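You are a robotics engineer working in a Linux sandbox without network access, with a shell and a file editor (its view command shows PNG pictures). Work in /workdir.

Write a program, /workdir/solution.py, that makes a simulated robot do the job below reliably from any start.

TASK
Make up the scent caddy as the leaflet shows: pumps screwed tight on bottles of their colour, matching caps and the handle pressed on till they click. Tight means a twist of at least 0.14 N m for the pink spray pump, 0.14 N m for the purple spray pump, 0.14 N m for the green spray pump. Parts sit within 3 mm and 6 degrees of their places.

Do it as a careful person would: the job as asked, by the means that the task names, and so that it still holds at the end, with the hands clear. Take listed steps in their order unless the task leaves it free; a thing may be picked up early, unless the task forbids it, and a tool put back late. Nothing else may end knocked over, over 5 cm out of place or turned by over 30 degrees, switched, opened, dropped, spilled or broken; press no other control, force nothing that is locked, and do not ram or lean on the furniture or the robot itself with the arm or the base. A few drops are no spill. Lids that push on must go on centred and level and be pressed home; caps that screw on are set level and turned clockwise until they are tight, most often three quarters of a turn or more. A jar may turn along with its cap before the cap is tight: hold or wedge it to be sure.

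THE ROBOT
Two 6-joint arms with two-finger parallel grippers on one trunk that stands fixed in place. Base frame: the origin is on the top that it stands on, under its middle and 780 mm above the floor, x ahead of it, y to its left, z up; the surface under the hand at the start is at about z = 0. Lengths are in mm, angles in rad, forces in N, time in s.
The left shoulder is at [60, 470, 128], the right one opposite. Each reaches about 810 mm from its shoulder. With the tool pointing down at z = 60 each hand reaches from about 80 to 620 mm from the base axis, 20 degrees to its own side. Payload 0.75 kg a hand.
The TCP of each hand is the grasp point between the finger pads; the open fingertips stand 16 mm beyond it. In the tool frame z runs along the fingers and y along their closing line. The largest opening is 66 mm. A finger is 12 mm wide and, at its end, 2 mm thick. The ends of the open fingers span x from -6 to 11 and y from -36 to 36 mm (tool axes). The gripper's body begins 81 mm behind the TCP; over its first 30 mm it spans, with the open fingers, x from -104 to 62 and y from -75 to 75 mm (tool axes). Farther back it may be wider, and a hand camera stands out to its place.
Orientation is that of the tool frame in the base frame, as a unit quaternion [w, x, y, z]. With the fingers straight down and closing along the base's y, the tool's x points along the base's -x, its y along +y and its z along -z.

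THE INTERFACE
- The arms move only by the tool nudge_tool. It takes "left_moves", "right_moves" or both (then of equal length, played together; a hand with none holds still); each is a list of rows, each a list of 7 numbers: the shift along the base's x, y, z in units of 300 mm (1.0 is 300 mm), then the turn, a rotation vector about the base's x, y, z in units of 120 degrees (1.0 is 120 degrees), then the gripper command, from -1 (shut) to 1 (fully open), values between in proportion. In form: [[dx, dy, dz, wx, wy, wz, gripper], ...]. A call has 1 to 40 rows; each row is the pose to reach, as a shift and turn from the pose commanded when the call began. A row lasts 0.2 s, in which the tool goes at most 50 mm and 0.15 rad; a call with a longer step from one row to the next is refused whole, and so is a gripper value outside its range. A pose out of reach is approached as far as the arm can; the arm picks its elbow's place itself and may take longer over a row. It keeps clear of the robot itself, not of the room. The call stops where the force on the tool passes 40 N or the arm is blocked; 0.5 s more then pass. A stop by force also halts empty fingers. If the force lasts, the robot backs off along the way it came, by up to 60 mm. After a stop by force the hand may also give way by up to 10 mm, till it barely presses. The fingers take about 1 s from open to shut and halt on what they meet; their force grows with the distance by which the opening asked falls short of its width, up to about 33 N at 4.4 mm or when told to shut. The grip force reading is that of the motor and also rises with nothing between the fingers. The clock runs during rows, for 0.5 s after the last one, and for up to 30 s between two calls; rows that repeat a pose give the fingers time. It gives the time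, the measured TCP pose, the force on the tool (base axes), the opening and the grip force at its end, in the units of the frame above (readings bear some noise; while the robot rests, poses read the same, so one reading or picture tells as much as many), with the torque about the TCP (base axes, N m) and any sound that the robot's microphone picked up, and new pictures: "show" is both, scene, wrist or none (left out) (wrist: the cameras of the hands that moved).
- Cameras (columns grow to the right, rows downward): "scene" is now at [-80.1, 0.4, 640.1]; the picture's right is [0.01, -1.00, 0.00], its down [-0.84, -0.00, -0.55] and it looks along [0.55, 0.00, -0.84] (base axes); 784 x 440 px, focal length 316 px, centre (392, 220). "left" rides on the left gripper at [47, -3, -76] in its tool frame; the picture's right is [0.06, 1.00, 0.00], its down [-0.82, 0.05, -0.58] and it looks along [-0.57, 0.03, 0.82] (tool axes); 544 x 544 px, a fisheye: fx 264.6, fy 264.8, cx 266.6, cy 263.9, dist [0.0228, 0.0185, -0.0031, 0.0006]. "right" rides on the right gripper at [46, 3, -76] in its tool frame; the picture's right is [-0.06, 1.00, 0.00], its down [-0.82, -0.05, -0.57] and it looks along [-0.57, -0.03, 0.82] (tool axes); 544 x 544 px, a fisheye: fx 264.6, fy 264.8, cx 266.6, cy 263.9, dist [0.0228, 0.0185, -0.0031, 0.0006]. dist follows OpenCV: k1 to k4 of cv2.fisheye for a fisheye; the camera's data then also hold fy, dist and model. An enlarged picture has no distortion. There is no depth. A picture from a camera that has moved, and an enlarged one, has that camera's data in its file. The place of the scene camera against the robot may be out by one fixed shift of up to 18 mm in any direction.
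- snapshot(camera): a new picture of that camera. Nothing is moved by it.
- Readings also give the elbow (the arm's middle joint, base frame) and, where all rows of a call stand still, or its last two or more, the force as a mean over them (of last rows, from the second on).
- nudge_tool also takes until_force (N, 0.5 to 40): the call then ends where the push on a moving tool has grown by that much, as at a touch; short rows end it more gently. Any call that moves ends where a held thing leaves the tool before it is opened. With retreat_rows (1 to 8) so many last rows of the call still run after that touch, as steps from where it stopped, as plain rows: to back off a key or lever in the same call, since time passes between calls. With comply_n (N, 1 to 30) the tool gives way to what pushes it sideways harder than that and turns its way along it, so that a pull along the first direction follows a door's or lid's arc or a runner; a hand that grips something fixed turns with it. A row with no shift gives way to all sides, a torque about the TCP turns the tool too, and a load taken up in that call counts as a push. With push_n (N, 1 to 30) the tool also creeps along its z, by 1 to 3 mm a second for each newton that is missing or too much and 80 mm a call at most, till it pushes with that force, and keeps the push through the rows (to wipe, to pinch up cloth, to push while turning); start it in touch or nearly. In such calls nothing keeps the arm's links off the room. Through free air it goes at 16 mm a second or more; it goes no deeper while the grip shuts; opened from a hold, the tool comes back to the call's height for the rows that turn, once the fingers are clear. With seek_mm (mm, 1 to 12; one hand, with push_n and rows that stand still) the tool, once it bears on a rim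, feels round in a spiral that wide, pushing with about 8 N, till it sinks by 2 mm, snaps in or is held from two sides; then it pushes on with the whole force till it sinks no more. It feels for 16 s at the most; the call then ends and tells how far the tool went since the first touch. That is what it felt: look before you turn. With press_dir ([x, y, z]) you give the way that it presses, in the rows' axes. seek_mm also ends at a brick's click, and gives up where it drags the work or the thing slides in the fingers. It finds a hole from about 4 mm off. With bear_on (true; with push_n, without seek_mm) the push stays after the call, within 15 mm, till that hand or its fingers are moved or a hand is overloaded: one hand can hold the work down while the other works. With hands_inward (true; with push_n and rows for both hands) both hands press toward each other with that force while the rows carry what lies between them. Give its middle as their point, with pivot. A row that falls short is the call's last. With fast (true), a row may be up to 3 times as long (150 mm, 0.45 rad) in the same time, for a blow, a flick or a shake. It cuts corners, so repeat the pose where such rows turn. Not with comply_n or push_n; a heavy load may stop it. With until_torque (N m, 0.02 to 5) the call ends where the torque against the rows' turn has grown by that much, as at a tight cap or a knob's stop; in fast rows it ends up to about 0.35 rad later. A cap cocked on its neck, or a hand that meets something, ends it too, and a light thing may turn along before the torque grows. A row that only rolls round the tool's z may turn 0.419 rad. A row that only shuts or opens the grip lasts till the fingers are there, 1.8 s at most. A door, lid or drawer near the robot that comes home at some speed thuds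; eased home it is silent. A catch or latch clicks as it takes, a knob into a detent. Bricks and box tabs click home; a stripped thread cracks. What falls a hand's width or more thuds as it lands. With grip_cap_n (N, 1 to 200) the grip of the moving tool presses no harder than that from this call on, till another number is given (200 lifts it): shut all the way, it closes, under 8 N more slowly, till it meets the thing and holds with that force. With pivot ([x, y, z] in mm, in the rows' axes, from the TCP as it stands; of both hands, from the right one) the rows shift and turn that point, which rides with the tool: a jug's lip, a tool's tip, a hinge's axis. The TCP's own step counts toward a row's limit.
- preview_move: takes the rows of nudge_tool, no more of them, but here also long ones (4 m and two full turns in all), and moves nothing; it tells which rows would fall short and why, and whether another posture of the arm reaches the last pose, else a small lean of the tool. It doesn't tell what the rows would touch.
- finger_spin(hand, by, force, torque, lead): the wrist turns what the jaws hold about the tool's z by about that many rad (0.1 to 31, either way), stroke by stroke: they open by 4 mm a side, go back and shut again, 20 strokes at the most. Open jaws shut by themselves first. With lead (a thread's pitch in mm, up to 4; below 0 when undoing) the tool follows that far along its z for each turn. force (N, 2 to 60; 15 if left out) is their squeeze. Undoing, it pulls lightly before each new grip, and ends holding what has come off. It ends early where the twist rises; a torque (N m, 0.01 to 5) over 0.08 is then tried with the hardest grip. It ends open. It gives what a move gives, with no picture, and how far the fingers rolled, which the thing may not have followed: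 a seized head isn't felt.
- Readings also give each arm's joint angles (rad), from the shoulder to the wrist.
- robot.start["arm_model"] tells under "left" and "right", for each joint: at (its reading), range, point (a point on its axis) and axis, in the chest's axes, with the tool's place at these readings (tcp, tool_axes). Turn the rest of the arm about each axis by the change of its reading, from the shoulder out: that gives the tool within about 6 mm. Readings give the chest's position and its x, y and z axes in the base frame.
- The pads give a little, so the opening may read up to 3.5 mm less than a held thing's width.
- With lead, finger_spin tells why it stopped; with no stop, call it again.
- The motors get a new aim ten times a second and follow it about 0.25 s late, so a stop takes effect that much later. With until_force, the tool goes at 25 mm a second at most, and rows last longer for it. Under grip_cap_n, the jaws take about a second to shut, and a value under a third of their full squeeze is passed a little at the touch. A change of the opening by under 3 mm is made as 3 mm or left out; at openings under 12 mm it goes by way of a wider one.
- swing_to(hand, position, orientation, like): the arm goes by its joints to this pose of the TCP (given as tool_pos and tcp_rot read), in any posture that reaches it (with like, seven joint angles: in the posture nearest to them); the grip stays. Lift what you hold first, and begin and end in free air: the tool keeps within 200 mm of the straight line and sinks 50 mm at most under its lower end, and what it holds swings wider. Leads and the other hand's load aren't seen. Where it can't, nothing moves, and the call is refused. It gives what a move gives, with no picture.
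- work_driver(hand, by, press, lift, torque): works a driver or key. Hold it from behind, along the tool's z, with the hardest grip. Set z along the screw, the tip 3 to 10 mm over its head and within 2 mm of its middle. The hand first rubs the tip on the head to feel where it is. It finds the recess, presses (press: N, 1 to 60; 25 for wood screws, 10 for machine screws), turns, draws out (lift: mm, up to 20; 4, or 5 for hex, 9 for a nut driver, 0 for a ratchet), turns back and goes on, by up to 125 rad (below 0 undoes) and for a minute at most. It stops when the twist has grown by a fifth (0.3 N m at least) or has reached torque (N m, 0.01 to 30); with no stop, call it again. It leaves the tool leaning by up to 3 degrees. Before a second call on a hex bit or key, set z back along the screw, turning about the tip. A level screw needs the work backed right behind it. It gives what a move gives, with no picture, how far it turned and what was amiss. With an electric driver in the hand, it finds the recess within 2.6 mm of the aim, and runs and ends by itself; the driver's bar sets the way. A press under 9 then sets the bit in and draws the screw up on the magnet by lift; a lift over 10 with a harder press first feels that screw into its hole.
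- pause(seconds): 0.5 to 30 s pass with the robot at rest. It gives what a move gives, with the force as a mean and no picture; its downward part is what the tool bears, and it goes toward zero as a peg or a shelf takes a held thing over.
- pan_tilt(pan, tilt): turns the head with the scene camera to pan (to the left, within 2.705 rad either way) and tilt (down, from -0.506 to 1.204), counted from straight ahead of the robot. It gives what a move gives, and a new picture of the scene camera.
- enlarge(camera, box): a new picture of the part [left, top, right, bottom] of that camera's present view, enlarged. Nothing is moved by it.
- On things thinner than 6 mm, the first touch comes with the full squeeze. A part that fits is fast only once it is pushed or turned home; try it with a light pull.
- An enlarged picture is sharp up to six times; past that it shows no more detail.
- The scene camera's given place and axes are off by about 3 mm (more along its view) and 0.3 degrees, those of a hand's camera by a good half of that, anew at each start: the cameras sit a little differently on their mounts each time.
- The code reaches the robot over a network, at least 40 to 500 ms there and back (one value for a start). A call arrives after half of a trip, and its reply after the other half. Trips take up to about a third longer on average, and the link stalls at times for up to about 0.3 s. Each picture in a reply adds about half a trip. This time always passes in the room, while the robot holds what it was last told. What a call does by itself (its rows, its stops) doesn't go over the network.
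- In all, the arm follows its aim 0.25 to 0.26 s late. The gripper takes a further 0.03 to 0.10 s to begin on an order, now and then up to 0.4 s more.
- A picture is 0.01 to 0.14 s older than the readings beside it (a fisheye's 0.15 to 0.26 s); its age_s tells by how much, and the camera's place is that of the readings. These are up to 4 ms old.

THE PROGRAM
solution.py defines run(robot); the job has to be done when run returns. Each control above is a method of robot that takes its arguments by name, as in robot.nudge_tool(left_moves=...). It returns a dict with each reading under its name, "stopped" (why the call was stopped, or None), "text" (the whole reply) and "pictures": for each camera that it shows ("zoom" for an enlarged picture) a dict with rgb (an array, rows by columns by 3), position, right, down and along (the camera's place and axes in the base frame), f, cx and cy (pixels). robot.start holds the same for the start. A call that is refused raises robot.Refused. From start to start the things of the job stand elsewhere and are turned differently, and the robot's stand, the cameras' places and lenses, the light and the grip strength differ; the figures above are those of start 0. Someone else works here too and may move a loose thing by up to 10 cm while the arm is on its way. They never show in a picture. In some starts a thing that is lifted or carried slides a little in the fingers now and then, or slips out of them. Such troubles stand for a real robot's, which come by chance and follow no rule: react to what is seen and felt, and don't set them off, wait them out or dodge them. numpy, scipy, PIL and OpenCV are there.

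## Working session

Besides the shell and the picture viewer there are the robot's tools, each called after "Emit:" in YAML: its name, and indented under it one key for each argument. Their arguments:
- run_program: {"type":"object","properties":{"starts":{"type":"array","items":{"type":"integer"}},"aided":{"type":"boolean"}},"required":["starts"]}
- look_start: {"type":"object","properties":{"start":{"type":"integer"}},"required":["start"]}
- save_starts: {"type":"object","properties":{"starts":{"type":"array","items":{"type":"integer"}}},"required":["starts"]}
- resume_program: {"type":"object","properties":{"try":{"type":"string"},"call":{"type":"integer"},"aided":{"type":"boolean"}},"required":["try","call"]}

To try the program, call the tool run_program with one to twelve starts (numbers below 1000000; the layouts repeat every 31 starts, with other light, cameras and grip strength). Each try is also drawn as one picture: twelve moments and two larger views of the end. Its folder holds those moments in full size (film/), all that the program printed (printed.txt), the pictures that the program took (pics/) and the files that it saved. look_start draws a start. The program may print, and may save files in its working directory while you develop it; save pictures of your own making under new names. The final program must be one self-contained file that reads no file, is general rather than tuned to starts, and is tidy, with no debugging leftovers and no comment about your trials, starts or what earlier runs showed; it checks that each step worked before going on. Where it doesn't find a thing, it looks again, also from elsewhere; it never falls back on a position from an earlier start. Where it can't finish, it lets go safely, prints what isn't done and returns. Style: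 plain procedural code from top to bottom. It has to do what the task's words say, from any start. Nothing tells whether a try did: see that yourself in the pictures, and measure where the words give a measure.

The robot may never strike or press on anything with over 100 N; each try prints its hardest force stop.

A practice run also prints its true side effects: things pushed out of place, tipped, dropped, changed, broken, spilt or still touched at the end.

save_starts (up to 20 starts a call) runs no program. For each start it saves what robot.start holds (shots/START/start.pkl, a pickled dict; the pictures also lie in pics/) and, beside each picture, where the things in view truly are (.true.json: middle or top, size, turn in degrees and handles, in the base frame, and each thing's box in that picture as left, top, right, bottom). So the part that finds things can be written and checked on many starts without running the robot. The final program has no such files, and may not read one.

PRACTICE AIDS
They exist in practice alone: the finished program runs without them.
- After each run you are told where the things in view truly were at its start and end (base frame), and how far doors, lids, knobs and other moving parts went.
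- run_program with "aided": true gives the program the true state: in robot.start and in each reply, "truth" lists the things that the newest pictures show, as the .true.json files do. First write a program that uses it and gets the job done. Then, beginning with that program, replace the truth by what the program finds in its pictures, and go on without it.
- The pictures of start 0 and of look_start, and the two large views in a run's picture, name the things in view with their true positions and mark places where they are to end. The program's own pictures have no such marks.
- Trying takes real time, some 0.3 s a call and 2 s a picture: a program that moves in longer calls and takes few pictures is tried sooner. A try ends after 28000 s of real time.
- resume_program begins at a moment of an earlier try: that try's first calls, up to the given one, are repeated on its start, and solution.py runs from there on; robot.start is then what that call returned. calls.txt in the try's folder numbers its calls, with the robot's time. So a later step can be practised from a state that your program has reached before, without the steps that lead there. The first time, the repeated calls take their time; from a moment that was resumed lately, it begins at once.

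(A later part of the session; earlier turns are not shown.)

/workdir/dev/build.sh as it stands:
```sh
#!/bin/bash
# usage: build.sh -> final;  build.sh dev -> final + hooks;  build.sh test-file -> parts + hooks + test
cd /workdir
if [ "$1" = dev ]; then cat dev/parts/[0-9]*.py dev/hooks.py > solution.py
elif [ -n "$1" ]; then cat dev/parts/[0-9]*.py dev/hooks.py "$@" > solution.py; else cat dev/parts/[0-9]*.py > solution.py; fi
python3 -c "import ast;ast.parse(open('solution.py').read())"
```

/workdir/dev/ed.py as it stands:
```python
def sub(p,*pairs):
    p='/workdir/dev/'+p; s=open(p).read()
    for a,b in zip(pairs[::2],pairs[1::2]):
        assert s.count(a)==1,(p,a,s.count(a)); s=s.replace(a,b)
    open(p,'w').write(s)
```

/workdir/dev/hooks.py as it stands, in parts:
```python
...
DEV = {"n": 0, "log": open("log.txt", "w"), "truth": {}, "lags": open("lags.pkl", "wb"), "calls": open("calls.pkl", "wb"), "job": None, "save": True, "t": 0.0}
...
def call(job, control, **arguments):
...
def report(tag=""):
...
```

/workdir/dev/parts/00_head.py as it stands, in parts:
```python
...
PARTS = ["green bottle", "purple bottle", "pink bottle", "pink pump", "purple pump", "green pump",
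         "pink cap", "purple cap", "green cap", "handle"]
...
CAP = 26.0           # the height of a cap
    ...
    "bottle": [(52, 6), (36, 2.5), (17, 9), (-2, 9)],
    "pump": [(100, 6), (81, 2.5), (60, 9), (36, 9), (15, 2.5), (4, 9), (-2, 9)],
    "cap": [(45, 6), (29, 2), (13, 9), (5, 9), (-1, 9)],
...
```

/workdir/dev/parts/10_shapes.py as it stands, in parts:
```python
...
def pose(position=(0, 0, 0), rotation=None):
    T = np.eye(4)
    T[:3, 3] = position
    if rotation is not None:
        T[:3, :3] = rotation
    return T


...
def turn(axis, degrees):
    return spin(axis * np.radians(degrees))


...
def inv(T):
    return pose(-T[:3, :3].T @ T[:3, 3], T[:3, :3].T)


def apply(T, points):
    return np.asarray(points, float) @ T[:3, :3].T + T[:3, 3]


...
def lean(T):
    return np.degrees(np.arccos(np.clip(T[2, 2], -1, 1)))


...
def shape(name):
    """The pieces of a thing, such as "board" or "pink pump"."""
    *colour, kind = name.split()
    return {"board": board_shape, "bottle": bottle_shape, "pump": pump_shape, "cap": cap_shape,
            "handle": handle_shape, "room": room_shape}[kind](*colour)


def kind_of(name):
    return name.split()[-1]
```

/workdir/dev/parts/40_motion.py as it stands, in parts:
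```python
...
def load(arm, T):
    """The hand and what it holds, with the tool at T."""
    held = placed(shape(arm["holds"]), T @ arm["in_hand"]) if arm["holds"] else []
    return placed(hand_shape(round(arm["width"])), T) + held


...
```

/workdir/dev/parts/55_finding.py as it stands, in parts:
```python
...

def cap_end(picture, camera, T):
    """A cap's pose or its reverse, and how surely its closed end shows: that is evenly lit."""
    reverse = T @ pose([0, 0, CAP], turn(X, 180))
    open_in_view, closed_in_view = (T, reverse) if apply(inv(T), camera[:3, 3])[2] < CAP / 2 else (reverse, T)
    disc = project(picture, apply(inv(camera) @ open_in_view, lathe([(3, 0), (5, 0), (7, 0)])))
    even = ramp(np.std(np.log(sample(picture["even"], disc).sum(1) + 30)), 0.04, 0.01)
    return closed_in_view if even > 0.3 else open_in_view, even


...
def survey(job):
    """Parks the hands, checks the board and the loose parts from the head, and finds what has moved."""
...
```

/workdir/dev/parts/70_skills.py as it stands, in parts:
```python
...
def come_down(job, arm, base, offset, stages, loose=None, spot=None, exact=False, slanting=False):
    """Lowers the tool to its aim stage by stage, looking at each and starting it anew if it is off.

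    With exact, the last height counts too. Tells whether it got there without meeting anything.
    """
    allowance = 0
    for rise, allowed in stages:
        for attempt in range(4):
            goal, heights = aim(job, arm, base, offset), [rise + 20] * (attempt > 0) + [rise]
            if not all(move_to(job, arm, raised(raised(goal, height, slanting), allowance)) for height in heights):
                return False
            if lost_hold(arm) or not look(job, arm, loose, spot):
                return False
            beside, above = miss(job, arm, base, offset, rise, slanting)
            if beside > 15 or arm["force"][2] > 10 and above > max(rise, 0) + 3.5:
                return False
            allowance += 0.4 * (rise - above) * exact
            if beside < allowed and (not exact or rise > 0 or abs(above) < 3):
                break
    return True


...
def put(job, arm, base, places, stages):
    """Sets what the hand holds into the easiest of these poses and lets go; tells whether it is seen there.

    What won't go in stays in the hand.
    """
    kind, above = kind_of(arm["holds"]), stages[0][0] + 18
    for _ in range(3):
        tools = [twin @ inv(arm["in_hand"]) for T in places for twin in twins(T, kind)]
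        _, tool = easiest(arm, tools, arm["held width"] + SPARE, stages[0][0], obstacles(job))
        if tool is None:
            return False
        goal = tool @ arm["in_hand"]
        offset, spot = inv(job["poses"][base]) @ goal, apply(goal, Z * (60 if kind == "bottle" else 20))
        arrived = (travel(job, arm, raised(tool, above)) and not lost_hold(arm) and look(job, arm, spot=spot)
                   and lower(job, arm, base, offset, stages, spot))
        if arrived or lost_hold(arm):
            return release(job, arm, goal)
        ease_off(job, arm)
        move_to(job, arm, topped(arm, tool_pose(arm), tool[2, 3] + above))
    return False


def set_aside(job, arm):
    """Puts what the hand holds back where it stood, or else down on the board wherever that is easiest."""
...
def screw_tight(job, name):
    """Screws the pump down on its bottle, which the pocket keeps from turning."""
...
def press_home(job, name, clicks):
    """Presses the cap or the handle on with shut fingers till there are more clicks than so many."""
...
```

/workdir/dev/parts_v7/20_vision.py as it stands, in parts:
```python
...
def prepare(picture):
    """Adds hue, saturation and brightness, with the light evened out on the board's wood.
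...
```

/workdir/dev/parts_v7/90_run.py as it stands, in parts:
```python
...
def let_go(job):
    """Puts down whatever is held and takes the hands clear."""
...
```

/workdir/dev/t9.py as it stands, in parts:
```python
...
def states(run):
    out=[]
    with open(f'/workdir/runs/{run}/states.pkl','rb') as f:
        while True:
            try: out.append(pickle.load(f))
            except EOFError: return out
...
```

View /tmp/pic.jpg

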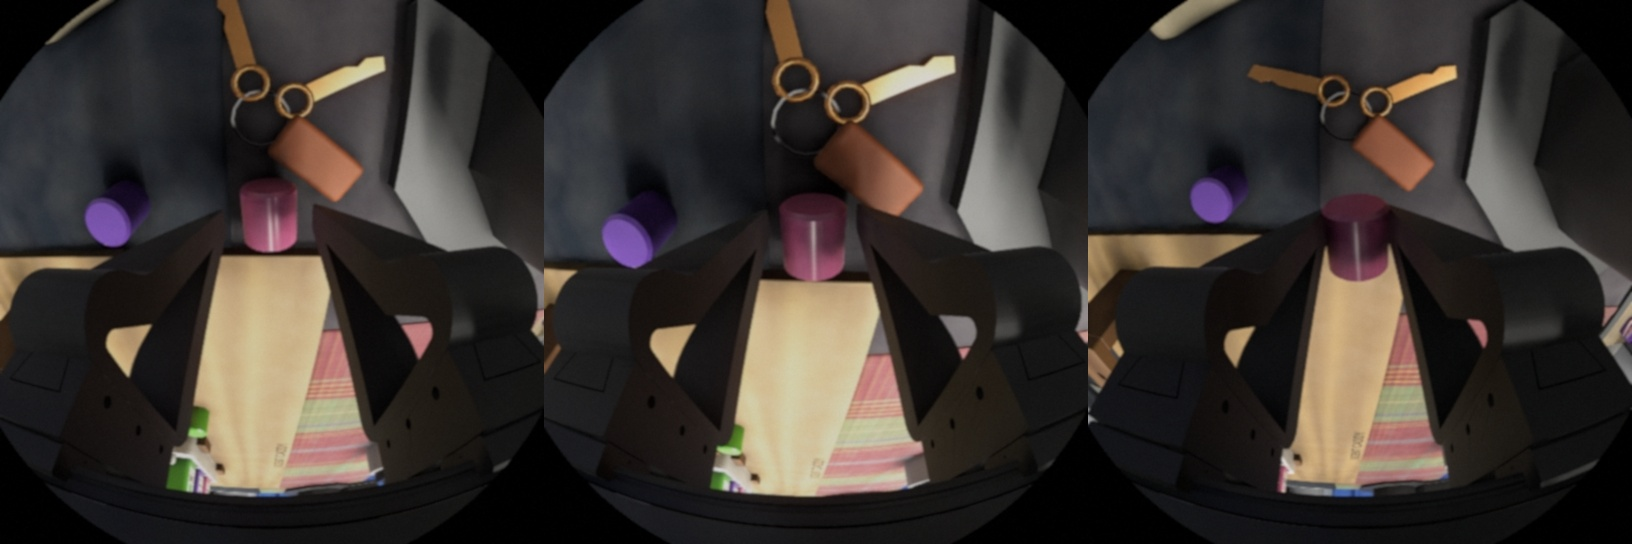

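```bash
cd /workdir/dev && python3 - <<'EOF'
from ed import sub
sub('parts/70_skills.py', '''    With exact, the last height counts too. Tells whether it got there without meeting anything.
''', '''    With exact, the last height counts too. A load that is all but down isn't lifted again, as it may have caught.
    Tells whether the tool got there without meeting anything.
''', '''            if beside < allowed and (not exact or rise > 0 or abs(above) < 3):
''', '''            if beside < allowed and (not exact or rise > 0 or abs(above) < 3) or arm["holds"] and above < 7:
''')
sub('parts/00_head.py', '(36, 9), (15, 2.5), (4, 9)', '(36, 9), (17, 2.5), (5, 9)')
EOF
grep -n "def resumed" -A22 x4.py; sed -n 1,30p z2.py; sed -n 566,584p ../runs/039_start1011/calls.txt
```

```text
1:def resumed(robot):
2-    s=dict(robot.start); s['pictures']={c:robot.snapshot(camera=c)['pictures'][c] for c in('left','right','scene')}
3-    job={'robot':robot,'arms':{h:new_arm(s,h) for h in('left','right')},'poses':{}}; DEV['job']=job
4-    P=job['poses']; P['board']=pose([335,-20,0])
5-    for c in HUES:
6-        for n,z in(('bottle',13),('pump',94.5),('cap',113)): P[f'{c} {n}']=pose([335,-20+POCKETS[c],z])
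7-    P['handle']=pose([420,225,9])
8-    job['scene']=prepare(s['pictures']['scene']); job['head']=camera_pose(job['scene'])
9-    for v in ([(job['scene'],['head'])],None):
10-        v=v or [(close_up(job,apply(P['board'],[10,y,30]),450),['head']) for y in(-200,200)]
11-        b,p=world(job); job['head']=fit(v,b,p,{'head':[10,10,10,.4,.4,.4]},[12,6,3,3])['poses']['head']; report()
12-    for arm in job['arms'].values(): look(job,arm,reaches=(40,30,20,12,6,3,3))
13-    return job
14-K=np.array([43,265,227,10,37,10.4])
15-def press(job,name,arm,top,axes,forces):
16-    P=job['poses']
17-    for a in job['arms'].values():
18-        if a is not arm: park(job,a)
19-    G=pose(top,axes)@pose([-2 if abs(axes[2,2])>.99 else -8,0,-16])
20-    set_jaws(job,arm,0,grip_cap_n=200)
21-    travel(job,arm,raised(P[name]@G,35))
22-    for rise in (22,12,5,-1):
23-        look(job,arm,[name],spot=apply(P[name],top)); log('   err',sg(gap(P[name]@G,tool_pose(arm))))

# ---- the first landing of each pump is 3.5 mm off; after it went in, one more hop is forced
RNG = np.random.default_rng(int(abs(time.time() * 1000)) % 100000)
_come_down, _lower = come_down, lower
def come_down(job, arm, base, offset, stages, *a, **k):
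    if stages is STAGES["pump"]:
        if not _come_down(job, arm, base, offset, stages[:4], *a, **k): return False
        off = turn(Z, RNG.uniform(0, 360)) @ X * 3
        log("PRINT off", off)
        return _come_down(job, arm, base, pose(off) @ offset, stages[4:], *a, **k)
    return _come_down(job, arm, base, offset, stages, *a, **k)
def lower(job, arm, base, offset, stages, spot):
    r = _lower(job, arm, base, offset, stages, spot)
    if r and stages is STAGES["pump"]:
        log("PRINT forced hop"); ease_off(job, arm)
        r = _lower(job, arm, base, offset, STAGES["again"], spot); tr(base)
    return r
def screw_tight(job, name): pass
PARTS = PARTS[:6]
566 811.5 s snapshot
567 811.6 s enlarge
568 816.5 s nudge_tool
569 816.6 s enlarge
570 823.9 s nudge_tool
571 828.4 s nudge_tool
572 828.4 s snapshot
573 830.4 s nudge_tool
574 830.4 s snapshot
575 832.2 s nudge_tool
576 832.2 s snapshot
577 834.0 s nudge_tool
578 834.0 s snapshot
579 836.2 s nudge_tool
580 837.5 s nudge_tool
581 839.7 s nudge_tool
582 839.8 s snapshot
583 846.2 s nudge_tool
584 846.3 s snapshot
```

```bash
cd /workdir; cat > solution.py <<'EOF'
import numpy as np, cv2
def run(robot):
    ims=[]
    def shot(): ims.append(np.asarray(robot.enlarge(camera="right",box=[130,0,430,300])["pictures"]["zoom"]["rgb"]))
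    shot(); robot.pause(seconds=3); shot()
    r=robot.nudge_tool(right_moves=[[0]*6+[-1]]*4,grip_cap_n=15); shot()
    robot.pause(seconds=3); shot()
    r=robot.nudge_tool(right_moves=[[0,0,k*3/300,0,0,0,-1] for k in range(1,7)]); shot()
    r=robot.nudge_tool(right_moves=[[0,0,k*3/300,0,0,0,-1] for k in range(1,7)]); shot()
    ims=[cv2.resize(i,(500,500)) for i in ims]
    cv2.imwrite("probe.jpg",np.vstack([np.hstack(ims[:3]),np.hstack(ims[3:])])[...,::-1])
EOF
```

```text
(no output)
```

Emit:
resume_program:
  try: "039_start1011"
  call: 578
  aided: true

```text
start 1011: the program ran to its end; ended at 847 s after 11 calls; force stops 0; side effects: rose cap is still touched; picture: runs/040_start1011/film.png
truly, at the start (base frame, mm): pink scent bottle middle [305.0, 225.0, 57.0], turned -90.0 degrees; purple scent bottle middle [305.0, 150.0, 57.0], turned -90.0 degrees; green scent bottle middle [305.0, 300.0, 57.0], turned -90.0 degrees; pink spray pump middle [385.0, -327.0, 71.0], turned -90.0 degrees; purple spray pump middle [385.0, -265.0, 71.0], turned -90.0 degrees; green spray pump middle [385.0, -203.0, 71.0], turned -90.0 degrees; pink dust cap middle [220.0, -415.0, 12.0], turned -177.0 degrees; purple dust cap middle [292.0, -418.0, 13.0], turned -48.0 degrees; green dust cap middle [290.0, -203.0, 22.0], turned -90.0 degrees; grey carrying handle middle [420.0, 225.0, 84.0], turned -90.0 degrees; white bottle holder middle [335.0, -20.0, 31.0], turned -90.0 degrees; scent sprayer board middle [345.0, -20.0, 43.0], turned -90.0 degrees; spray head middle [624.0, -415.0, 111.0], turned 152.0 degrees; bunch of keys middle [207.0, -444.0, 4.0], turned -90.0 degrees; leaflet middle [630.0, 150.0, 133.0], turned -90.0 degrees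; heat dial middle [674.0, -214.0, 101.0], turned to 0.0 degrees (shut 0.0, open 270.0)
truly, at the end (base frame, mm): pink scent bottle middle [335.0, 41.0, 61.0], turned -92.0 degrees; purple scent bottle middle [335.0, -20.0, 61.0], turned -92.0 degrees; green scent bottle middle [335.0, -83.0, 61.0], turned -92.0 degrees; pink spray pump middle [335.0, 41.0, 80.0], turned -99.0 degrees; purple spray pump middle [335.0, -20.0, 80.0], turned -102.0 degrees; green spray pump middle [335.0, -83.0, 80.0], turned -122.0 degrees; pink dust cap middle [215.0, -416.0, 42.0], turned -175.0 degrees; purple dust cap middle [292.0, -418.0, 13.0], turned -48.0 degrees; green dust cap middle [290.0, -203.0, 22.0], turned -90.0 degrees; grey carrying handle middle [420.0, 225.0, 84.0], turned -90.0 degrees; bunch of keys middle [210.0, -444.0, 4.0], turned -89.0 degrees; left brass key middle [203.0, -468.0, 2.0], turned to -60.0 degrees (shut -60.0, open 60.0); right brass key middle [244.0, -470.0, 2.0], turned to -1.2 degrees (shut -60.0, open 60.0); folded beige trousers middle [406.0, -647.0, 15.0], turned -86.0 degrees; folded white shirt middle [412.0, -645.0, 50.0], turned -88.0 degrees; folded blue jersey middle [405.0, -648.0, 93.0], turned -91.0 degrees
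truly, parts that move: heat dial turns from 0 (shut) to 270 (open) degrees: 0 at the start, 0 to 0 on the way, 0 at the end; right brass key turns from -60 (shut) to 60 (open) degrees: -60 at the start, -60 to 0.1 on the way, -1.2 at the end; left brass key turns from -60 (shut) to 60 (open) degrees: -60 at the start, -60 to -60 on the way, -60 at the end
```

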